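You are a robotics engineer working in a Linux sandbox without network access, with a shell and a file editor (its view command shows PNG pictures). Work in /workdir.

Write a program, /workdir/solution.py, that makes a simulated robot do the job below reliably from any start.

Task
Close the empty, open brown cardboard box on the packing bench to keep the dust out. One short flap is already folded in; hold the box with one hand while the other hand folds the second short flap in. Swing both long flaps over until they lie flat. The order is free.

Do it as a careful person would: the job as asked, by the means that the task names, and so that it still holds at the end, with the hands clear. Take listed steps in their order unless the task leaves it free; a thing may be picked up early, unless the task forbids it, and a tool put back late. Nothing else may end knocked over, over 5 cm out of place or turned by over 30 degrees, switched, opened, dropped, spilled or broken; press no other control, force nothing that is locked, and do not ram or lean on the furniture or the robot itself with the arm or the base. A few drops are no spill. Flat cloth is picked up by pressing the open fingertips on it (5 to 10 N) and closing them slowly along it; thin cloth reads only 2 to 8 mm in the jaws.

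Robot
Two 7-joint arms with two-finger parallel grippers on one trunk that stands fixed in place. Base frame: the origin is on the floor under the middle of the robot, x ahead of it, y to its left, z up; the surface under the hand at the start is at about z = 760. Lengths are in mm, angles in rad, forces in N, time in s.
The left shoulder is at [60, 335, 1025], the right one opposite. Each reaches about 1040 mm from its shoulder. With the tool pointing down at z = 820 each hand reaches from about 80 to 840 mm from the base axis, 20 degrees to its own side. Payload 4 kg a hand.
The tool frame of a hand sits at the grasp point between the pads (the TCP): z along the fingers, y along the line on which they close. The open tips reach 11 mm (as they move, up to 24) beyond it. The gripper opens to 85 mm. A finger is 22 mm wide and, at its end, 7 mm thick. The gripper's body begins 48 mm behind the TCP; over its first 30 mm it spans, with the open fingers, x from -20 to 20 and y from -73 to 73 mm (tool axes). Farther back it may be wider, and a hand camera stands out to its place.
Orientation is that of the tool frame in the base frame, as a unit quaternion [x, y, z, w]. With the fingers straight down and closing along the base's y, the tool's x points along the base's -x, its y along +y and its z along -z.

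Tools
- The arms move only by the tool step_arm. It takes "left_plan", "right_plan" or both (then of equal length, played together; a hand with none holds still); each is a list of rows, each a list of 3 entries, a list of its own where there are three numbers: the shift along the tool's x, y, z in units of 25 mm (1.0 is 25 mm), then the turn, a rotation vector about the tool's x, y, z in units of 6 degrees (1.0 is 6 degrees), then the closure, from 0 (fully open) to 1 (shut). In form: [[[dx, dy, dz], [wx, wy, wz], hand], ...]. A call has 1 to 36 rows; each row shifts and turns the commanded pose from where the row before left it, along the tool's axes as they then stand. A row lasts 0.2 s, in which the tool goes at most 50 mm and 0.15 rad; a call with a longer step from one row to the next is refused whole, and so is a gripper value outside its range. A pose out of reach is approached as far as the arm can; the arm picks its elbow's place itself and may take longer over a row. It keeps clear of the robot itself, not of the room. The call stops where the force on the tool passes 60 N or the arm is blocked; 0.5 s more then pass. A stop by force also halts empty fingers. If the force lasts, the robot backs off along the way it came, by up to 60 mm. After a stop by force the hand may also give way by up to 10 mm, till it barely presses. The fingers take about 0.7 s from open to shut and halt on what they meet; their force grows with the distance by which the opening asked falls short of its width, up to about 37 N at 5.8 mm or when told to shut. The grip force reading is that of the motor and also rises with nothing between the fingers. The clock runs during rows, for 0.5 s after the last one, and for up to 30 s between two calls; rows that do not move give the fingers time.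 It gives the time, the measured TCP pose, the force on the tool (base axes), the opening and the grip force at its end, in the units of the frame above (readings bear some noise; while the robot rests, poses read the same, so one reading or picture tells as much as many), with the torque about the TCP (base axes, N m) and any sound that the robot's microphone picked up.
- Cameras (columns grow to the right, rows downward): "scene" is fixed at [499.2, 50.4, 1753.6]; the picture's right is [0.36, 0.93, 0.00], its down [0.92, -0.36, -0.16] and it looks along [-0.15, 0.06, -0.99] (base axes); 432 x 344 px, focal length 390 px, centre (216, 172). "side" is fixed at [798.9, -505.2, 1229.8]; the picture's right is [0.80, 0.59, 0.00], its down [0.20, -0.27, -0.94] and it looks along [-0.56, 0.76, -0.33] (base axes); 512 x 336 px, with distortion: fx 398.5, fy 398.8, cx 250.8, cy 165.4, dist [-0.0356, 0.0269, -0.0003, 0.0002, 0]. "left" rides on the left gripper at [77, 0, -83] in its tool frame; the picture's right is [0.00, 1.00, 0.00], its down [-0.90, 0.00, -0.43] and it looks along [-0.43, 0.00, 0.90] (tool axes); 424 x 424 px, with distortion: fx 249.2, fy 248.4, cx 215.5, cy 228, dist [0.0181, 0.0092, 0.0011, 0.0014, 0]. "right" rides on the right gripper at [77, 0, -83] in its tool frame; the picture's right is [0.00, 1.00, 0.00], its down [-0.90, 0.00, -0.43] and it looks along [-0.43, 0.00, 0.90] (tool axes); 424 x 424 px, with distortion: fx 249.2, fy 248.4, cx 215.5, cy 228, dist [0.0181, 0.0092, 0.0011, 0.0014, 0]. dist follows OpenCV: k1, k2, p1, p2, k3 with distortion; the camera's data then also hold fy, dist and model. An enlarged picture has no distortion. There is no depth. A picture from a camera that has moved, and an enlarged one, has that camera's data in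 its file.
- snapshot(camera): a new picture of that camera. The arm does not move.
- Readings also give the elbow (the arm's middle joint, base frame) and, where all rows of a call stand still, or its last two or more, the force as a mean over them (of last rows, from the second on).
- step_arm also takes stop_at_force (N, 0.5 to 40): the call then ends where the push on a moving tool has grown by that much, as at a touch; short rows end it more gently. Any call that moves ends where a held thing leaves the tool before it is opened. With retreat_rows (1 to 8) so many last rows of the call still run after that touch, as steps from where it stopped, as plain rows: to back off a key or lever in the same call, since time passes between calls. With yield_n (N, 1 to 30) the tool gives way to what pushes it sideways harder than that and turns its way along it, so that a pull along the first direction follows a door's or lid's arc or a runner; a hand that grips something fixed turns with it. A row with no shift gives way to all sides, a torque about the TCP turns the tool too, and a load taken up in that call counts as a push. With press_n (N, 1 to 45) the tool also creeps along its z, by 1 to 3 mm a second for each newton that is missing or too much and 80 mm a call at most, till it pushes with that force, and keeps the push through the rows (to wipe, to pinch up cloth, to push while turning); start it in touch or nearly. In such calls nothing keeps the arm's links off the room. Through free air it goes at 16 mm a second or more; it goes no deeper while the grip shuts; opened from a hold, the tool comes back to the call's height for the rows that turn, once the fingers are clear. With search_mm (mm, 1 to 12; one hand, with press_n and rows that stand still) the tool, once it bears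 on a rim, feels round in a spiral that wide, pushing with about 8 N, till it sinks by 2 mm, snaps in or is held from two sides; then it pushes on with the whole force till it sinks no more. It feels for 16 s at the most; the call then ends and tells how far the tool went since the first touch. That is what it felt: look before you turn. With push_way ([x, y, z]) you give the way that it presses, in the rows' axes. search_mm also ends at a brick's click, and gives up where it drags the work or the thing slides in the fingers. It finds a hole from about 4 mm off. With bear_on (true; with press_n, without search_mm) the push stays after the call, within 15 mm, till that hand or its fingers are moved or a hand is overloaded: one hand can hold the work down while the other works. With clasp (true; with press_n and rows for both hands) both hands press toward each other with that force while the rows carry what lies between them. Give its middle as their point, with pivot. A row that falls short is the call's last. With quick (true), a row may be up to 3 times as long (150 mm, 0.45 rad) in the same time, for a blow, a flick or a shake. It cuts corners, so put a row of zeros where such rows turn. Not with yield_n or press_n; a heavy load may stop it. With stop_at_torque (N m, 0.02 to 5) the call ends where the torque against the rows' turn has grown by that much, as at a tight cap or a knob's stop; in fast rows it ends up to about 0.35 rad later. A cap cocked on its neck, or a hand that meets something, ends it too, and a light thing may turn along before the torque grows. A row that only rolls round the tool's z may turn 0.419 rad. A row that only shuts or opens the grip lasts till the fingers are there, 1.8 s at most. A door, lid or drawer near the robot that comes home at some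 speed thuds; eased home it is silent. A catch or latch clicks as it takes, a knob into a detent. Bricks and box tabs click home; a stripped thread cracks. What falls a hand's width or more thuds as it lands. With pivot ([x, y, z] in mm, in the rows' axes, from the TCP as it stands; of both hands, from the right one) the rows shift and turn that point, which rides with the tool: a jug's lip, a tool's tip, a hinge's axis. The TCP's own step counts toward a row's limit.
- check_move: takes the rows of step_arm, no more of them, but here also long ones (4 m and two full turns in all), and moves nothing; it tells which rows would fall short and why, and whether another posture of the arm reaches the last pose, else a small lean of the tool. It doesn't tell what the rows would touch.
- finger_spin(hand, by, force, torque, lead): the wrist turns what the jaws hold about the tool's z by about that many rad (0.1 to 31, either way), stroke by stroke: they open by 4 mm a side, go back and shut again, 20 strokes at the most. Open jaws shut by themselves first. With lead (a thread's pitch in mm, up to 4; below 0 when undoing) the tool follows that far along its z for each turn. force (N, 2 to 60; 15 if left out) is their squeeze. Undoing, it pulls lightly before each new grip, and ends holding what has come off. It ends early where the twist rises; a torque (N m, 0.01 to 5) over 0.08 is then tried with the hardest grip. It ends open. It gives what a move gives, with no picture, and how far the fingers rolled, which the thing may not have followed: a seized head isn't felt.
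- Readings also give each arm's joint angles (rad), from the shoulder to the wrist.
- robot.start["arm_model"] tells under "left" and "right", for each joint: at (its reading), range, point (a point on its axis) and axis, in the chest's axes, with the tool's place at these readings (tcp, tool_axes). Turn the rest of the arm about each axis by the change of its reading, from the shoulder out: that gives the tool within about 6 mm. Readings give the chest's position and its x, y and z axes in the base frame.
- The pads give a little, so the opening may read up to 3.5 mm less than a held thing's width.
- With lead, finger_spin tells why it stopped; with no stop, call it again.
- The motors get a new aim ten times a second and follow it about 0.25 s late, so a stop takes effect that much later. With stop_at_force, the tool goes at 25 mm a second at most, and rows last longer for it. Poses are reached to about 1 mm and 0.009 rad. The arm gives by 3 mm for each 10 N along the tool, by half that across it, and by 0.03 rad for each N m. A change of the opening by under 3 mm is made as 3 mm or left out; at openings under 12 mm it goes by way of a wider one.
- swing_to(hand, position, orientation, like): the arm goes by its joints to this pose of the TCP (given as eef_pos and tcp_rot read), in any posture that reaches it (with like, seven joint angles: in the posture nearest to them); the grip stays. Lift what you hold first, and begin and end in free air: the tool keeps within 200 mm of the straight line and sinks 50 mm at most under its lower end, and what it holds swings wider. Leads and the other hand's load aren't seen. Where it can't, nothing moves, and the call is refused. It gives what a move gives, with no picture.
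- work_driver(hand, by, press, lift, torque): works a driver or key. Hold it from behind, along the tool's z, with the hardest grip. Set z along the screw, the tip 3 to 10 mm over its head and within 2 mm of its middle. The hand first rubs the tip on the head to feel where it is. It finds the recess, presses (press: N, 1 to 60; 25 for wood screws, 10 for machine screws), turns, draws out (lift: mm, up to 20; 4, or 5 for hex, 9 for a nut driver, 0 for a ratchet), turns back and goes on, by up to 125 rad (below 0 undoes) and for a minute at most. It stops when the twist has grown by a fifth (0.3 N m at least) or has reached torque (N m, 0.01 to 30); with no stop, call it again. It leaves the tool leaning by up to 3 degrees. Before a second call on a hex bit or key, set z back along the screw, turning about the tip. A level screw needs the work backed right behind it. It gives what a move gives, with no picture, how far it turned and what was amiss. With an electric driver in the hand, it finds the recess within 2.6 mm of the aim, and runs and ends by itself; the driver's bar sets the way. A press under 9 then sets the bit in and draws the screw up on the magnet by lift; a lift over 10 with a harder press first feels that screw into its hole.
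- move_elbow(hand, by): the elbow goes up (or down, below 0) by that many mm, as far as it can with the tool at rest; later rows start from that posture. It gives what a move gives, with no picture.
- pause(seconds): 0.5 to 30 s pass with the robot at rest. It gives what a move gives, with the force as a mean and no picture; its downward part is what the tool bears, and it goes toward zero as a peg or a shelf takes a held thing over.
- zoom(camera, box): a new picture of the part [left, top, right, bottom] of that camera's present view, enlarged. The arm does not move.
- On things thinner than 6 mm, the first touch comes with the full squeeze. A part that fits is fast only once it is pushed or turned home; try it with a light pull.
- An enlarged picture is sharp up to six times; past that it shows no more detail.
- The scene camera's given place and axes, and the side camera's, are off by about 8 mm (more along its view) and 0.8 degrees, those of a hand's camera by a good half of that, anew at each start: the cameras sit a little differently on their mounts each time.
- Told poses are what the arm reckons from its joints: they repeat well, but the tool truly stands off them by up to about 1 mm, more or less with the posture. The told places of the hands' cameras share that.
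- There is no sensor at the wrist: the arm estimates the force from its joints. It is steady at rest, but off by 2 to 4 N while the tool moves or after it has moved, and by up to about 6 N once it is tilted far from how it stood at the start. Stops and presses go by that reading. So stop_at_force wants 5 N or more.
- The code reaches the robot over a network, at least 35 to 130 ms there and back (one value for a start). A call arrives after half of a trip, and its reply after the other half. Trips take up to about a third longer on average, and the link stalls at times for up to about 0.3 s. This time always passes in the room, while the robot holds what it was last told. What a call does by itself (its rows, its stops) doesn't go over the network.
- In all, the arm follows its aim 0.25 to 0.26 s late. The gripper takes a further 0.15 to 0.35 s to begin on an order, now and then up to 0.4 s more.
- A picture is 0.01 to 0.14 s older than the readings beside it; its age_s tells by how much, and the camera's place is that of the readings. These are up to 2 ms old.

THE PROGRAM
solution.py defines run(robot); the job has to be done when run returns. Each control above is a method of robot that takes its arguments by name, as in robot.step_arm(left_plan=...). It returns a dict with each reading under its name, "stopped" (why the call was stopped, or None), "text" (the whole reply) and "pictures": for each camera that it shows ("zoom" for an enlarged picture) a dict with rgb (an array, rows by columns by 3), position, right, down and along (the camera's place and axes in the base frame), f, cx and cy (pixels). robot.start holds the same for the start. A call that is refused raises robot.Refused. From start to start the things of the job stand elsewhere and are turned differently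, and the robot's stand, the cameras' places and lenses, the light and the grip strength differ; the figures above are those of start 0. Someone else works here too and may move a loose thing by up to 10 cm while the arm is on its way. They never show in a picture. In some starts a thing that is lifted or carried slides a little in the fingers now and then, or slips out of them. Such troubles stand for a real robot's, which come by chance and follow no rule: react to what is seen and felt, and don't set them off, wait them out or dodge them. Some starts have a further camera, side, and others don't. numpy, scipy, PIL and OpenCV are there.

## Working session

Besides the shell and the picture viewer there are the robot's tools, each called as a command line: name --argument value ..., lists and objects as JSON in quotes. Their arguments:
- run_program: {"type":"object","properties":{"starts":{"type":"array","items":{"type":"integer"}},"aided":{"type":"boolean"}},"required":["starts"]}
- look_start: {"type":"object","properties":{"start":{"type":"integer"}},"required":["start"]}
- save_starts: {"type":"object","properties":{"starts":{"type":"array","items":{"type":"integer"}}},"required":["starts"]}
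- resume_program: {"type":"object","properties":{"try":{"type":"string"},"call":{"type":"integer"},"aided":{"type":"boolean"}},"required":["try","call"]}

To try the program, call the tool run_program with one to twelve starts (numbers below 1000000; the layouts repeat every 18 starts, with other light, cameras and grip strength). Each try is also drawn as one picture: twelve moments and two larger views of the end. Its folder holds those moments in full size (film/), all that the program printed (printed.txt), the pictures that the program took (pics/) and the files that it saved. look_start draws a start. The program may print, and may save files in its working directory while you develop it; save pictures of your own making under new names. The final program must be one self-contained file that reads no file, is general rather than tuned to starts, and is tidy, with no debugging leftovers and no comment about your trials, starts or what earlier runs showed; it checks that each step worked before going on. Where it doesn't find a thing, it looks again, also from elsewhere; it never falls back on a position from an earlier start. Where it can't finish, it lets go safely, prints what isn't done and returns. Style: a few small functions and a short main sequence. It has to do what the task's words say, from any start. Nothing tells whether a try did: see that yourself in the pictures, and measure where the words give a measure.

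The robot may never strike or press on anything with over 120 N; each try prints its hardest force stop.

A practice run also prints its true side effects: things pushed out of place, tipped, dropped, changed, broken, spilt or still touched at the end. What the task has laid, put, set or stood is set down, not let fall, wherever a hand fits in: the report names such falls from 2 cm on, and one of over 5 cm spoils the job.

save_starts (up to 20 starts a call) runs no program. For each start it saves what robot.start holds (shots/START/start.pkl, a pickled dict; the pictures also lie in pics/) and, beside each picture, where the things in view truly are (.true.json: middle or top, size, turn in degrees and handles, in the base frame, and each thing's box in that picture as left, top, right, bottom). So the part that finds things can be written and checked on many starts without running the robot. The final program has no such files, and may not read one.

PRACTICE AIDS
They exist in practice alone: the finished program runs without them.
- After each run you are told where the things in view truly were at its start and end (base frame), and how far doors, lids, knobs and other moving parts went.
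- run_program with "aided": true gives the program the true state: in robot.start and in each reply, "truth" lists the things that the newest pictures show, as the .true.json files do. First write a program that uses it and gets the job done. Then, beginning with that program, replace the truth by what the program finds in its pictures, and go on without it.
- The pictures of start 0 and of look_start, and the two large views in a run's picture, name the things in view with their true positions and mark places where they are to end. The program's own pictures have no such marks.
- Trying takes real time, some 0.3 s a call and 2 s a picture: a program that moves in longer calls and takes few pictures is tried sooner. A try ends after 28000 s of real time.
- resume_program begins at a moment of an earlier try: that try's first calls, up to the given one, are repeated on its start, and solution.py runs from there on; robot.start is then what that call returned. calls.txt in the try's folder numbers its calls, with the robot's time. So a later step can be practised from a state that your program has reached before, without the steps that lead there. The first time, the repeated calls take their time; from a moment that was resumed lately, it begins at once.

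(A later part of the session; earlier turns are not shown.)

run_program --starts '[112,113,114,115,116,117,118,119,120,121,122,123]'

```text
start 112: the program ran to its end; ended at 99 s after 59 calls; force stops 0; side effects: none; picture: runs/011_start112/film.png
truly, at the start (base frame, mm): master carton middle [459.0, 106.0, 823.0], turned 116.0 degrees; left flap of the master carton middle [518.0, -17.0, 924.0], turned to 108.0 degrees (shut 0.0, open 108.0); front flap of the master carton middle [546.0, 148.0, 927.0], turned to 108.0 degrees (shut 0.0, open 108.0); back flap of the master carton middle [372.0, 64.0, 927.0], turned to 108.0 degrees (shut 0.0, open 108.0); right flap of the master carton middle [423.0, 180.0, 885.0], turned to -0.0 degrees (shut 0.0, open 108.0); right dust flap middle [721.0, -182.0, 894.0], turned to 90.0 degrees (shut 0.0, open 90.0); tuck flap middle [753.0, -238.0, 952.0], turned to 12.0 degrees (shut 90.0, open 0.0); carton lid middle [755.0, -238.0, 911.0], turned to 90.0 degrees (shut 0.0, open 90.0); left dust flap middle [723.0, -294.0, 894.0], turned to 90.0 degrees (shut 0.0, open 90.0); right dust flap middle [795.0, -175.0, 894.0], turned to 90.0 degrees (shut 0.0, open 90.0); volume knob middle [654.0, -367.0, 850.0], turned to 60.0 degrees (shut 0.0, open 120.0); tuck flap middle [829.0, -230.0, 952.0], turned to 12.0 degrees (shut 90.0, open 0.0); speaker carton middle [720.0, -238.0, 819.0], turned 91.0 degrees; power key middle [657.0, -394.0, 846.0], slid to -0.0 (shut 0.0, open 2.0)
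truly, at the end (base frame, mm): master carton middle [463.0, 101.0, 823.0], turned 116.0 degrees; left flap of the master carton middle [498.0, 27.0, 885.0], turned to -0.0 degrees (shut 0.0, open 108.0); front flap of the master carton middle [501.0, 120.0, 888.0], turned to -0.0 degrees (shut 0.0, open 108.0); back flap of the master carton middle [424.0, 83.0, 888.0], turned to -0.0 degrees (shut 0.0, open 108.0); right flap of the master carton middle [427.0, 176.0, 885.0], turned to -0.0 degrees (shut 0.0, open 108.0)
truly, parts that move: left flap of the master carton turns from 0 (shut) to 108 (open) degrees: 108 at the start, -0 to 108 on the way, -0 at the end; front flap of the master carton turns from 0 (shut) to 108 (open) degrees: 108 at the start, -0 to 108.1 on the way, -0 at the end; back flap of the master carton turns from 0 (shut) to 108 (open) degrees: 108 at the start, -0 to 108.1 on the way, -0 at the end; right flap of the master carton turns from 0 (shut) to 108 (open) degrees: -0 at the start, -0 to -0 on the way, -0 at the end; right dust flap turns from 0 (shut) to 90 (open) degrees: 90 at the start, 90 to 90 on the way, 90 at the end; tuck flap turns from 90 (shut) to 0 (open) degrees: 12 at the start, 12 to 12 on the way, 12 at the end; carton lid turns from 0 (shut) to 90 (open) degrees: 90 at the start, 90 to 90 on the way, 90 at the end; left dust flap turns from 0 (shut) to 90 (open) degrees: 90 at the start, 90 to 90 on the way, 90 at the end
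The box is closed.

start 113: the program ran to its end; ended at 103 s after 60 calls; force stops 0; side effects: none; picture: runs/011_start113/film.png
truly, at the start (base frame, mm): master carton middle [487.0, -124.0, 823.0], turned -31.0 degrees; left flap of the master carton middle [370.0, -54.0, 924.0], turned to 108.0 degrees (shut 0.0, open 108.0); front flap of the master carton middle [437.0, -207.0, 927.0], turned to 108.0 degrees (shut 0.0, open 108.0); back flap of the master carton middle [537.0, -42.0, 927.0], turned to 108.0 degrees (shut 0.0, open 108.0); right flap of the master carton middle [558.0, -167.0, 885.0], turned to -0.0 degrees (shut 0.0, open 108.0); volume knob middle [654.0, -417.0, 850.0], turned to 60.0 degrees (shut 0.0, open 120.0); tuck flap middle [753.0, -288.0, 952.0], turned to 12.0 degrees (shut 90.0, open 0.0)
truly, at the end (base frame, mm): master carton middle [482.0, -122.0, 823.0], turned -31.0 degrees; left flap of the master carton middle [411.0, -79.0, 885.0], turned to -0.0 degrees (shut 0.0, open 108.0); front flap of the master carton middle [460.0, -158.0, 888.0], turned to -0.0 degrees (shut 0.0, open 108.0); back flap of the master carton middle [504.0, -85.0, 888.0], turned to -0.0 degrees (shut 0.0, open 108.0); right flap of the master carton middle [553.0, -164.0, 885.0], turned to -0.0 degrees (shut 0.0, open 108.0); tuck flap middle [753.0, -288.0, 952.0], turned to 12.0 degrees (shut 90.0, open 0.0); volume knob middle [654.0, -417.0, 850.0], turned to 60.0 degrees (shut 0.0, open 120.0)
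truly, parts that move: left flap of the master carton turns from 0 (shut) to 108 (open) degrees: 108 at the start, -0 to 108 on the way, -0 at the end; front flap of the master carton turns from 0 (shut) to 108 (open) degrees: 108 at the start, -0 to 108.1 on the way, -0 at the end; back flap of the master carton turns from 0 (shut) to 108 (open) degrees: 108 at the start, -0 to 108.1 on the way, -0 at the end; right flap of the master carton turns from 0 (shut) to 108 (open) degrees: -0 at the start, -0 to -0 on the way, -0 at the end; volume knob turns from 0 (shut) to 120 (open) degrees: 60 at the start, 60 to 60 on the way, 60 at the end; tuck flap turns from 90 (shut) to 0 (open) degrees: 12 at the start, 12 to 12 on the way, 12 at the end; right dust flap turns from 0 (shut) to 90 (open) degrees: 90 at the start, 90 to 90 on the way, 90 at the end; right dust flap turns from 0 (shut) to 90 (open) degrees: 90 at the start, 90 to 90 on the way, 90 at the end
The box is closed.

start 114: the program ran to its end; ended at 104 s after 60 calls; force stops 0; side effects: none; picture: runs/011_start114/film.png
truly, at the start (base frame, mm): master carton middle [414.0, -44.0, 823.0], turned -118.0 degrees; left flap of the master carton middle [478.0, 76.0, 924.0], turned to 108.0 degrees (shut 0.0, open 108.0); front flap of the master carton middle [329.0, 1.0, 927.0], turned to 108.0 degrees (shut 0.0, open 108.0); back flap of the master carton middle [499.0, -89.0, 927.0], turned to 108.0 degrees (shut 0.0, open 108.0); right flap of the master carton middle [375.0, -117.0, 885.0], turned to -0.0 degrees (shut 0.0, open 108.0); right dust flap middle [721.0, -282.0, 894.0], turned to 90.0 degrees (shut 0.0, open 90.0); tuck flap middle [753.0, -338.0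, 952.0], turned to 12.0 degrees (shut 90.0, open 0.0); carton lid middle [755.0, -338.0, 911.0], turned to 90.0 degrees (shut 0.0, open 90.0); left dust flap middle [723.0, -394.0, 894.0], turned to 90.0 degrees (shut 0.0, open 90.0)
truly, at the end (base frame, mm): master carton middle [418.0, -38.0, 823.0], turned -118.0 degrees; left flap of the master carton middle [457.0, 35.0, 885.0], turned to -0.0 degrees (shut 0.0, open 108.0); front flap of the master carton middle [381.0, -18.0, 888.0], turned to -0.0 degrees (shut 0.0, open 108.0); back flap of the master carton middle [456.0, -58.0, 888.0], turned to -0.0 degrees (shut 0.0, open 108.0); right flap of the master carton middle [379.0, -111.0, 885.0], turned to -0.0 degrees (shut 0.0, open 108.0)
truly, parts that move: left flap of the master carton turns from 0 (shut) to 108 (open) degrees: 108 at the start, -0 to 108 on the way, -0 at the end; front flap of the master carton turns from 0 (shut) to 108 (open) degrees: 108 at the start, -0 to 108.1 on the way, -0 at the end; back flap of the master carton turns from 0 (shut) to 108 (open) degrees: 108 at the start, -0 to 108.1 on the way, -0 at the end; right flap of the master carton turns from 0 (shut) to 108 (open) degrees: -0 at the start, -0 to -0 on the way, -0 at the end; right dust flap turns from 0 (shut) to 90 (open) degrees: 90 at the start, 90 to 90 on the way, 90 at the end; tuck flap turns from 90 (shut) to 0 (open) degrees: 12 at the start, 12 to 12 on the way, 12 at the end; carton lid turns from 0 (shut) to 90 (open) degrees: 90 at the start, 90 to 90 on the way, 90 at the end; left dust flap turns from 0 (shut) to 90 (open) degrees: 90 at the start, 90 to 90 on the way, 90 at the end
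The box is closed.

start 115: the program ran to its end; ended at 103 s after 60 calls; force stops 0; side effects: none; picture: runs/011_start115/film.png
truly, at the start (base frame, mm): master carton middle [479.0, 91.0, 823.0], turned -88.0 degrees; left flap of the master carton middle [474.0, 227.0, 924.0], turned to 108.0 degrees (shut 0.0, open 108.0); front flap of the master carton middle [383.0, 87.0, 927.0], turned to 108.0 degrees (shut 0.0, open 108.0); back flap of the master carton middle [575.0, 95.0, 927.0], turned to 108.0 degrees (shut 0.0, open 108.0); right flap of the master carton middle [482.0, 9.0, 885.0], turned to -0.0 degrees (shut 0.0, open 108.0); right dust flap middle [771.0, -182.0, 894.0], turned to 90.0 degrees (shut 0.0, open 90.0); tuck flap middle [803.0, -237.0, 952.0], turned to 12.0 degrees (shut 90.0, open 0.0); carton lid middle [805.0, -237.0, 911.0], turned to 90.0 degrees (shut 0.0, open 90.0); left dust flap middle [773.0, -294.0, 894.0], turned to 90.0 degrees (shut 0.0, open 90.0)
truly, at the end (base frame, mm): master carton middle [479.0, 98.0, 823.0], turned -88.0 degrees; left flap of the master carton middle [476.0, 181.0, 885.0], turned to -0.0 degrees (shut 0.0, open 108.0); front flap of the master carton middle [437.0, 97.0, 888.0], turned to -0.0 degrees (shut 0.0, open 108.0); back flap of the master carton middle [521.0, 100.0, 888.0], turned to -0.0 degrees (shut 0.0, open 108.0); right flap of the master carton middle [482.0, 16.0, 885.0], turned to -0.0 degrees (shut 0.0, open 108.0)
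truly, parts that move: left flap of the master carton turns from 0 (shut) to 108 (open) degrees: 108 at the start, -0 to 108 on the way, -0 at the end; front flap of the master carton turns from 0 (shut) to 108 (open) degrees: 108 at the start, -0 to 108.1 on the way, -0 at the end; back flap of the master carton turns from 0 (shut) to 108 (open) degrees: 108 at the start, -0 to 108.1 on the way, -0 at the end; right flap of the master carton turns from 0 (shut) to 108 (open) degrees: -0 at the start, -0 to -0 on the way, -0 at the end; right dust flap turns from 0 (shut) to 90 (open) degrees: 90 at the start, 90 to 90 on the way, 90 at the end; tuck flap turns from 90 (shut) to 0 (open) degrees: 12 at the start, 12 to 12 on the way, 12 at the end; carton lid turns from 0 (shut) to 90 (open) degrees: 90 at the start, 90 to 90 on the way, 90 at the end; left dust flap turns from 0 (shut) to 90 (open) degrees: 90 at the start, 90 to 90 on the way, 90 at the end
The box is closed.

start 116: the program ran to its end; ended at 105 s after 60 calls; force stops 0; side effects: none; picture: runs/011_start116/film.png
truly, at the start (base frame, mm): master carton middle [521.0, -77.0, 823.0], turned -122.0 degrees; left flap of the master carton middle [593.0, 38.0, 924.0], turned to 108.0 degrees (shut 0.0, open 108.0); front flap of the master carton middle [440.0, -26.0, 927.0], turned to 108.0 degrees (shut 0.0, open 108.0); back flap of the master carton middle [602.0, -128.0, 927.0], turned to 108.0 degrees (shut 0.0, open 108.0); right flap of the master carton middle [477.0, -147.0, 885.0], turned to -0.0 degrees (shut 0.0, open 108.0); tuck flap middle [753.0, -237.0, 952.0], turned to 12.0 degrees (shut 90.0, open 0.0); volume knob middle [654.0, -367.0,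 850.0], turned to 60.0 degrees (shut 0.0, open 120.0); left dust flap middle [723.0, -294.0, 894.0], turned to 90.0 degrees (shut 0.0, open 90.0); right dust flap middle [721.0, -182.0, 894.0], turned to 90.0 degrees (shut 0.0, open 90.0); power key middle [657.0, -394.0, 846.0], slid to -0.0 (shut 0.0, open 2.0); carton lid middle [755.0, -237.0, 911.0], turned to 90.0 degrees (shut 0.0, open 90.0)
truly, at the end (base frame, mm): master carton middle [525.0, -71.0, 823.0], turned -122.0 degrees; left flap of the master carton middle [569.0, -1.0, 885.0], turned to -0.0 degrees (shut 0.0, open 108.0); front flap of the master carton middle [489.0, -49.0, 888.0], turned to -0.0 degrees (shut 0.0, open 108.0); back flap of the master carton middle [561.0, -94.0, 888.0], turned to -0.0 degrees (shut 0.0, open 108.0); right flap of the master carton middle [481.0, -141.0, 885.0], turned to -0.0 degrees (shut 0.0, open 108.0); tuck flap middle [753.0, -237.0, 952.0], turned to 12.0 degrees (shut 90.0, open 0.0); left dust flap middle [723.0, -294.0, 894.0], turned to 90.0 degrees (shut 0.0, open 90.0); volume knob middle [654.0, -367.0, 850.0], turned to 60.0 degrees (shut 0.0, open 120.0); power key middle [657.0, -394.0, 846.0], slid to -0.0 (shut 0.0, open 2.0); right dust flap middle [721.0, -182.0, 894.0], turned to 90.0 degrees (shut 0.0, open 90.0); carton lid middle [755.0, -237.0, 911.0], turned to 90.0 degrees (shut 0.0, open 90.0)
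truly, parts that move: left flap of the master carton turns from 0 (shut) to 108 (open) degrees: 108 at the start, -0 to 108 on the way, -0 at the end; front flap of the master carton turns from 0 (shut) to 108 (open) degrees: 108 at the start, -0 to 108.1 on the way, -0 at the end; back flap of the master carton turns from 0 (shut) to 108 (open) degrees: 108 at the start, -0 to 108.1 on the way, -0 at the end; right flap of the master carton turns from 0 (shut) to 108 (open) degrees: -0 at the start, -0 to -0 on the way, -0 at the end; tuck flap turns from 90 (shut) to 0 (open) degrees: 12 at the start, 12 to 12 on the way, 12 at the end; volume knob turns from 0 (shut) to 120 (open) degrees: 60 at the start, 60 to 60 on the way, 60 at the end; left dust flap turns from 0 (shut) to 90 (open) degrees: 90 at the start, 90 to 90 on the way, 90 at the end; right dust flap turns from 0 (shut) to 90 (open) degrees: 90 at the start, 90 to 90 on the way, 90 at the end
The box is closed.

start 117: the program ran to its end; ended at 102 s after 59 calls; force stops 0; side effects: none; picture: runs/011_start117/film.png
truly, at the start (base frame, mm): master carton middle [449.0, 146.0, 823.0], turned 49.0 degrees; left flap of the master carton middle [359.0, 43.0, 924.0], turned to 108.0 degrees (shut 0.0, open 108.0); front flap of the master carton middle [521.0, 83.0, 927.0], turned to 108.0 degrees (shut 0.0, open 108.0); back flap of the master carton middle [377.0, 209.0, 927.0], turned to 108.0 degrees (shut 0.0, open 108.0); right flap of the master carton middle [503.0, 208.0, 885.0], turned to -0.0 degrees (shut 0.0, open 108.0); scrap of tape middle [608.0, 473.0, 760.0], turned -65.0 degrees; near dust flap middle [582.0, 632.0, 804.0], turned to 0.0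 degrees (shut -60.0, open 90.0)
truly, at the end (base frame, mm): master carton middle [448.0, 145.0, 823.0], turned 49.0 degrees; left flap of the master carton middle [394.0, 82.0, 885.0], turned to -0.0 degrees (shut 0.0, open 108.0); front flap of the master carton middle [480.0, 117.0, 888.0], turned to -0.0 degrees (shut 0.0, open 108.0); back flap of the master carton middle [416.0, 173.0, 888.0], turned to -0.0 degrees (shut 0.0, open 108.0); right flap of the master carton middle [502.0, 207.0, 885.0], turned to -0.0 degrees (shut 0.0, open 108.0)
truly, parts that move: left flap of the master carton turns from 0 (shut) to 108 (open) degrees: 108 at the start, -0 to 108 on the way, -0 at the end; front flap of the master carton turns from 0 (shut) to 108 (open) degrees: 108 at the start, -0 to 108.1 on the way, -0 at the end; back flap of the master carton turns from 0 (shut) to 108 (open) degrees: 108 at the start, -0 to 108.1 on the way, -0 at the end; right flap of the master carton turns from 0 (shut) to 108 (open) degrees: -0 at the start, -0 to -0 on the way, -0 at the end; near dust flap turns from -60 (shut) to 90 (open) degrees: 0 at the start, 0 to 0 on the way, 0 at the end; right dust flap turns from 0 (shut) to 90 (open) degrees: 90 at the start, 90 to 90 on the way, 90 at the end; tuck flap turns from 90 (shut) to 0 (open) degrees: 12 at the start, 12 to 12 on the way, 12 at the end; right dust flap turns from 0 (shut) to 90 (open) degrees: 90 at the start, 90 to 90 on the way, 90 at the end
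The box is closed.

start 118: the program ran to its end; ended at 103 s after 59 calls; force stops 0; side effects: none; picture: runs/011_start118/film.png
truly, at the start (base frame, mm): master carton middle [461.0, 63.0, 823.0], turned 71.0 degrees; left flap of the master carton middle [417.0, -66.0, 924.0], turned to 108.0 degrees (shut 0.0, open 108.0); front flap of the master carton middle [552.0, 32.0, 927.0], turned to 108.0 degrees (shut 0.0, open 108.0); back flap of the master carton middle [370.0, 94.0, 927.0], turned to 108.0 degrees (shut 0.0, open 108.0); right flap of the master carton middle [487.0, 141.0, 885.0], turned to -0.0 degrees (shut 0.0, open 108.0)
truly, at the end (base frame, mm): master carton middle [461.0, 60.0, 823.0], turned 71.0 degrees; left flap of the master carton middle [434.0, -18.0, 885.0], turned to -0.0 degrees (shut 0.0, open 108.0); front flap of the master carton middle [501.0, 47.0, 888.0], turned to -0.0 degrees (shut 0.0, open 108.0); back flap of the master carton middle [420.0, 74.0, 888.0], turned to -0.0 degrees (shut 0.0, open 108.0); right flap of the master carton middle [487.0, 138.0, 885.0], turned to -0.0 degrees (shut 0.0, open 108.0)
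truly, parts that move: left flap of the master carton turns from 0 (shut) to 108 (open) degrees: 108 at the start, -0 to 108 on the way, -0 at the end; front flap of the master carton turns from 0 (shut) to 108 (open) degrees: 108 at the start, -0 to 108.1 on the way, -0 at the end; back flap of the master carton turns from 0 (shut) to 108 (open) degrees: 108 at the start, -0 to 108.1 on the way, -0 at the end; right flap of the master carton turns from 0 (shut) to 108 (open) degrees: -0 at the start, -0 to -0 on the way, -0 at the end; right dust flap turns from 0 (shut) to 90 (open) degrees: 90 at the start, 90 to 90 on the way, 90 at the end; tuck flap turns from 90 (shut) to 0 (open) degrees: 12 at the start, 12 to 12 on the way, 12 at the end; carton lid turns from 0 (shut) to 90 (open) degrees: 90 at the start, 90 to 90 on the way, 90 at the end; left dust flap turns from 0 (shut) to 90 (open) degrees: 90 at the start, 90 to 90 on the way, 90 at the end
The box is closed.

start 119: the program ran to its end; ended at 97 s after 59 calls; force stops 0; side effects: none; picture: runs/011_start119/film.png
truly, at the start (base frame, mm): master carton middle [507.0, -169.0, 823.0], turned 85.0 degrees; left flap of the master carton middle [496.0, -305.0, 924.0], turned to 108.0 degrees (shut 0.0, open 108.0); front flap of the master carton middle [603.0, -177.0, 927.0], turned to 108.0 degrees (shut 0.0, open 108.0); back flap of the master carton middle [411.0, -161.0, 927.0], turned to 108.0 degrees (shut 0.0, open 108.0); right flap of the master carton middle [514.0, -87.0, 885.0], turned to -0.0 degrees (shut 0.0, open 108.0); right dust flap middle [721.0, -182.0, 894.0], turned to 90.0 degrees (shut 0.0, open 90.0); scrap of tape middle [683.0,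 23.0, 760.0], turned -48.0 degrees; tuck flap middle [753.0, -238.0, 952.0], turned to 12.0 degrees (shut 90.0, open 0.0); carton lid middle [755.0, -238.0, 911.0], turned to 90.0 degrees (shut 0.0, open 90.0); tuck flap middle [829.0, -230.0, 952.0], turned to 12.0 degrees (shut 90.0, open 0.0); left dust flap middle [723.0, -294.0, 894.0], turned to 90.0 degrees (shut 0.0, open 90.0); carton lid middle [830.0, -230.0, 911.0], turned to 90.0 degrees (shut 0.0, open 90.0); speaker carton middle [720.0, -238.0, 819.0], turned 91.0 degrees; volume knob middle [654.0, -367.0, 850.0], turned to 60.0 degrees (shut 0.0, open 120.0)
truly, at the end (base frame, mm): master carton middle [507.0, -176.0, 823.0], turned 85.0 degrees; left flap of the master carton middle [500.0, -258.0, 885.0], turned to -0.0 degrees (shut 0.0, open 108.0); front flap of the master carton middle [550.0, -179.0, 888.0], turned to -0.0 degrees (shut 0.0, open 108.0); back flap of the master carton middle [465.0, -172.0, 888.0], turned to -0.0 degrees (shut 0.0, open 108.0); right flap of the master carton middle [514.0, -93.0, 885.0], turned to -0.0 degrees (shut 0.0, open 108.0); volume knob middle [654.0, -367.0, 850.0], turned to 60.0 degrees (shut 0.0, open 120.0); power key middle [657.0, -394.0, 846.0], slid to -0.0 (shut 0.0, open 2.0); volume knob middle [663.0, -487.0, 850.0], turned to 60.0 degrees (shut 0.0, open 120.0); tuck flap middle [753.0, -238.0, 952.0], turned to 12.0 degrees (shut 90.0, open 0.0); left dust flap middle [723.0, -294.0, 894.0], turned to 90.0 degrees (shut 0.0, open 90.0)
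truly, parts that move: left flap of the master carton turns from 0 (shut) to 108 (open) degrees: 108 at the start, -0 to 108 on the way, -0 at the end; front flap of the master carton turns from 0 (shut) to 108 (open) degrees: 108 at the start, -0 to 108.1 on the way, -0 at the end; back flap of the master carton turns from 0 (shut) to 108 (open) degrees: 108 at the start, -0 to 108.1 on the way, -0 at the end; right flap of the master carton turns from 0 (shut) to 108 (open) degrees: -0 at the start, -0 to -0 on the way, -0 at the end; right dust flap turns from 0 (shut) to 90 (open) degrees: 90 at the start, 90 to 90 on the way, 90 at the end; tuck flap turns from 90 (shut) to 0 (open) degrees: 12 at the start, 12 to 12 on the way, 12 at the end; carton lid turns from 0 (shut) to 90 (open) degrees: 90 at the start, 90 to 90 on the way, 90 at the end; tuck flap turns from 90 (shut) to 0 (open) degrees: 12 at the start, 12 to 12 on the way, 12 at the end
The box is closed.

start 120: the program ran to its end; ended at 102 s after 60 calls; force stops 0; side effects: none; picture: runs/011_start120/film.png
truly, at the start (base frame, mm): master carton middle [481.0, 13.0, 823.0], turned -78.0 degrees; left flap of the master carton middle [452.0, 146.0, 924.0], turned to 108.0 degrees (shut 0.0, open 108.0); front flap of the master carton middle [387.0, -7.0, 927.0], turned to 108.0 degrees (shut 0.0, open 108.0); back flap of the master carton middle [575.0, 33.0, 927.0], turned to 108.0 degrees (shut 0.0, open 108.0); right flap of the master carton middle [499.0, -68.0, 885.0], turned to -0.0 degrees (shut 0.0, open 108.0); right dust flap middle [721.0, -232.0, 894.0], turned to 90.0 degrees (shut 0.0, open 90.0); tuck flap middle [753.0, -287.0, 952.0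], turned to 12.0 degrees (shut 90.0, open 0.0); carton lid middle [755.0, -287.0, 911.0], turned to 90.0 degrees (shut 0.0, open 90.0); scrap of tape middle [683.0, -27.0, 760.0], turned -48.0 degrees; left dust flap middle [723.0, -344.0, 894.0], turned to 90.0 degrees (shut 0.0, open 90.0); right dust flap middle [795.0, -225.0, 894.0], turned to 90.0 degrees (shut 0.0, open 90.0); speaker carton middle [721.0, -288.0, 819.0], turned 91.0 degrees; tuck flap middle [829.0, -280.0, 952.0], turned to 12.0 degrees (shut 90.0, open 0.0)
truly, at the end (base frame, mm): master carton middle [480.0, 22.0, 823.0], turned -78.0 degrees; left flap of the master carton middle [462.0, 103.0, 885.0], turned to -0.0 degrees (shut 0.0, open 108.0); front flap of the master carton middle [438.0, 13.0, 888.0], turned to -0.0 degrees (shut 0.0, open 108.0); back flap of the master carton middle [521.0, 31.0, 888.0], turned to -0.0 degrees (shut 0.0, open 108.0); right flap of the master carton middle [497.0, -58.0, 885.0], turned to -0.0 degrees (shut 0.0, open 108.0); tuck flap middle [753.0, -287.0, 952.0], turned to 12.0 degrees (shut 90.0, open 0.0)
truly, parts that move: left flap of the master carton turns from 0 (shut) to 108 (open) degrees: 108 at the start, -0 to 108 on the way, -0 at the end; front flap of the master carton turns from 0 (shut) to 108 (open) degrees: 108 at the start, -0 to 108.1 on the way, -0 at the end; back flap of the master carton turns from 0 (shut) to 108 (open) degrees: 108 at the start, -0 to 108.1 on the way, -0 at the end; right flap of the master carton turns from 0 (shut) to 108 (open) degrees: -0 at the start, -0 to -0 on the way, -0 at the end; right dust flap turns from 0 (shut) to 90 (open) degrees: 90 at the start, 90 to 90 on the way, 90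 at the end; tuck flap turns from 90 (shut) to 0 (open) degrees: 12 at the start, 12 to 12 on the way, 12 at the end; carton lid turns from 0 (shut) to 90 (open) degrees: 90 at the start, 90 to 90 on the way, 90 at the end; left dust flap turns from 0 (shut) to 90 (open) degrees: 90 at the start, 90 to 90 on the way, 90 at the end
The box is closed.

start 121: the program ran to its end; ended at 102 s after 60 calls; force stops 0; side effects: none; picture: runs/011_start121/film.png
truly, at the start (base frame, mm): master carton middle [416.0, 144.0, 823.0], turned 6.0 degrees; left flap of the master carton middle [281.0, 130.0, 924.0], turned to 108.0 degrees (shut 0.0, open 108.0); front flap of the master carton middle [426.0, 48.0, 927.0], turned to 108.0 degrees (shut 0.0, open 108.0); back flap of the master carton middle [406.0, 240.0, 927.0], turned to 108.0 degrees (shut 0.0, open 108.0); right flap of the master carton middle [498.0, 152.0, 885.0], turned to -0.0 degrees (shut 0.0, open 108.0); scrap of tape middle [608.0, 523.0, 760.0], turned -65.0 degrees; near dust flap middle [582.0, 682.0, 804.0], turned to 0.0 degrees (shut -60.0, open 90.0); right dust flap middle [721.0, -232.0, 894.0], turned to 90.0 degrees (shut 0.0, open 90.0); scrap of tape middle [683.0, -27.0, 760.0], turned -48.0 degrees
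truly, at the end (base frame, mm): master carton middle [412.0, 142.0, 823.0], turned 6.0 degrees; left flap of the master carton middle [330.0, 134.0, 885.0], turned to -0.0 degrees (shut 0.0, open 108.0); front flap of the master carton middle [417.0, 100.0, 888.0], turned to -0.0 degrees (shut 0.0, open 108.0); back flap of the master carton middle [408.0, 185.0, 888.0], turned to -0.0 degrees (shut 0.0, open 108.0); right flap of the master carton middle [494.0, 150.0, 885.0], turned to -0.0 degrees (shut 0.0, open 108.0)
truly, parts that move: left flap of the master carton turns from 0 (shut) to 108 (open) degrees: 108 at the start, -0 to 108 on the way, -0 at the end; front flap of the master carton turns from 0 (shut) to 108 (open) degrees: 108 at the start, -0 to 108.1 on the way, -0 at the end; back flap of the master carton turns from 0 (shut) to 108 (open) degrees: 108 at the start, -0 to 108.1 on the way, -0 at the end; right flap of the master carton turns from 0 (shut) to 108 (open) degrees: -0 at the start, -0 to -0 on the way, -0 at the end; near dust flap turns from -60 (shut) to 90 (open) degrees: 0 at the start, 0 to 0 on the way, 0 at the end; right dust flap turns from 0 (shut) to 90 (open) degrees: 90 at the start, 90 to 90 on the way, 90 at the end; tuck flap turns from 90 (shut) to 0 (open) degrees: 12 at the start, 12 to 12 on the way, 12 at the end; right dust flap turns from 0 (shut) to 90 (open) degrees: 90 at the start, 90 to 90 on the way, 90 at the end
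The box is closed.

start 122: the program ran to its end; ended at 101 s after 59 calls; force stops 0; side effects: none; picture: runs/011_start122/film.png
truly, at the start (base frame, mm): master carton middle [527.0, -131.0, 823.0], turned -85.0 degrees; left flap of the master carton middle [516.0, 5.0, 924.0], turned to 108.0 degrees (shut 0.0, open 108.0); front flap of the master carton middle [431.0, -139.0, 927.0], turned to 108.0 degrees (shut 0.0, open 108.0); back flap of the master carton middle [623.0, -123.0, 927.0], turned to 108.0 degrees (shut 0.0, open 108.0); right flap of the master carton middle [534.0, -213.0, 885.0], turned to -0.0 degrees (shut 0.0, open 108.0); scrap of tape middle [733.0, 23.0, 760.0], turned -48.0 degrees
truly, at the end (base frame, mm): master carton middle [528.0, -121.0, 823.0], turned -86.0 degrees; left flap of the master carton middle [521.0, -39.0, 885.0], turned to -0.0 degrees (shut 0.0, open 108.0); front flap of the master carton middle [485.0, -125.0, 888.0], turned to -0.0 degrees (shut 0.0, open 108.0); back flap of the master carton middle [570.0, -118.0, 888.0], turned to -0.0 degrees (shut 0.0, open 108.0); right flap of the master carton middle [534.0, -203.0, 885.0], turned to -0.0 degrees (shut 0.0, open 108.0); volume knob middle [704.0, -367.0, 850.0], turned to 60.0 degrees (shut 0.0, open 120.0); power key middle [707.0, -394.0, 846.0], slid to -0.0 (shut 0.0, open 2.0)
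truly, parts that move: left flap of the master carton turns from 0 (shut) to 108 (open) degrees: 108 at the start, -0 to 108 on the way, -0 at the end; front flap of the master carton turns from 0 (shut) to 108 (open) degrees: 108 at the start, -0 to 108.1 on the way, -0 at the end; back flap of the master carton turns from 0 (shut) to 108 (open) degrees: 108 at the start, -0 to 108.1 on the way, -0 at the end; right flap of the master carton turns from 0 (shut) to 108 (open) degrees: -0 at the start, -0 to -0 on the way, -0 at the end; volume knob turns from 0 (shut) to 120 (open) degrees: 60 at the start, 60 to 60 on the way, 60 at the end; right dust flap turns from 0 (shut) to 90 (open) degrees: 90 at the start, 90 to 90 on the way, 90 at the end; left dust flap turns from 0 (shut) to 90 (open) degrees: 90 at the start, 90 to 90 on the way, 90 at the end; tuck flap turns from 90 (shut) to 0 (open) degrees: 12 at the start, 12 to 12 on the way, 12 at the end
The box is closed.

start 123: the program ran to its end; ended at 101 s after 60 calls; force stops 0; side effects: none; picture: runs/011_start123/film.png
truly, at the start (base frame, mm): master carton middle [586.0, -136.0, 823.0], turned 47.0 degrees; left flap of the master carton middle [493.0, -236.0, 924.0], turned to 108.0 degrees (shut 0.0, open 108.0); front flap of the master carton middle [656.0, -202.0, 927.0], turned to 108.0 degrees (shut 0.0, open 108.0); back flap of the master carton middle [516.0, -70.0, 927.0], turned to 108.0 degrees (shut 0.0, open 108.0); right flap of the master carton middle [642.0, -76.0, 885.0], turned to -0.0 degrees (shut 0.0, open 108.0); volume knob middle [754.0, -467.0, 850.0], turned to 60.0 degrees (shut 0.0, open 120.0); right dust flap middle [821.0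, -282.0, 894.0], turned to 90.0 degrees (shut 0.0, open 90.0); power key middle [757.0, -494.0, 846.0], slid to -0.0 (shut 0.0, open 2.0); tuck flap middle [853.0, -338.0, 952.0], turned to 12.0 degrees (shut 90.0, open 0.0); left dust flap middle [823.0, -394.0, 894.0], turned to 90.0 degrees (shut 0.0, open 90.0)
truly, at the end (base frame, mm): master carton middle [582.0, -141.0, 823.0], turned 47.0 degrees; left flap of the master carton middle [526.0, -201.0, 885.0], turned to -0.0 degrees (shut 0.0, open 108.0); front flap of the master carton middle [613.0, -170.0, 888.0], turned to -0.0 degrees (shut 0.0, open 108.0); back flap of the master carton middle [551.0, -112.0, 888.0], turned to -0.0 degrees (shut 0.0, open 108.0); right flap of the master carton middle [639.0, -81.0, 885.0], turned to -0.0 degrees (shut 0.0, open 108.0)
truly, parts that move: left flap of the master carton turns from 0 (shut) to 108 (open) degrees: 108 at the start, -0 to 108 on the way, -0 at the end; front flap of the master carton turns from 0 (shut) to 108 (open) degrees: 108 at the start, -0 to 108.1 on the way, -0 at the end; back flap of the master carton turns from 0 (shut) to 108 (open) degrees: 108 at the start, -0 to 108.1 on the way, -0 at the end; right flap of the master carton turns from 0 (shut) to 108 (open) degrees: -0 at the start, -0 to -0 on the way, -0 at the end; volume knob turns from 0 (shut) to 120 (open) degrees: 60 at the start, 60 to 60 on the way, 60 at the end; right dust flap turns from 0 (shut) to 90 (open) degrees: 90 at the start, 90 to 90 on the way, 90 at the end; power key slides from 0 (shut) to 2 (open) mm: -0 at the start, -0 to -0 on the way, -0 at the end; tuck flap turns from 90 (shut) to 0 (open) degrees: 12 at the start, 12 to 12 on the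 way, 12 at the end
The box is closed.
```

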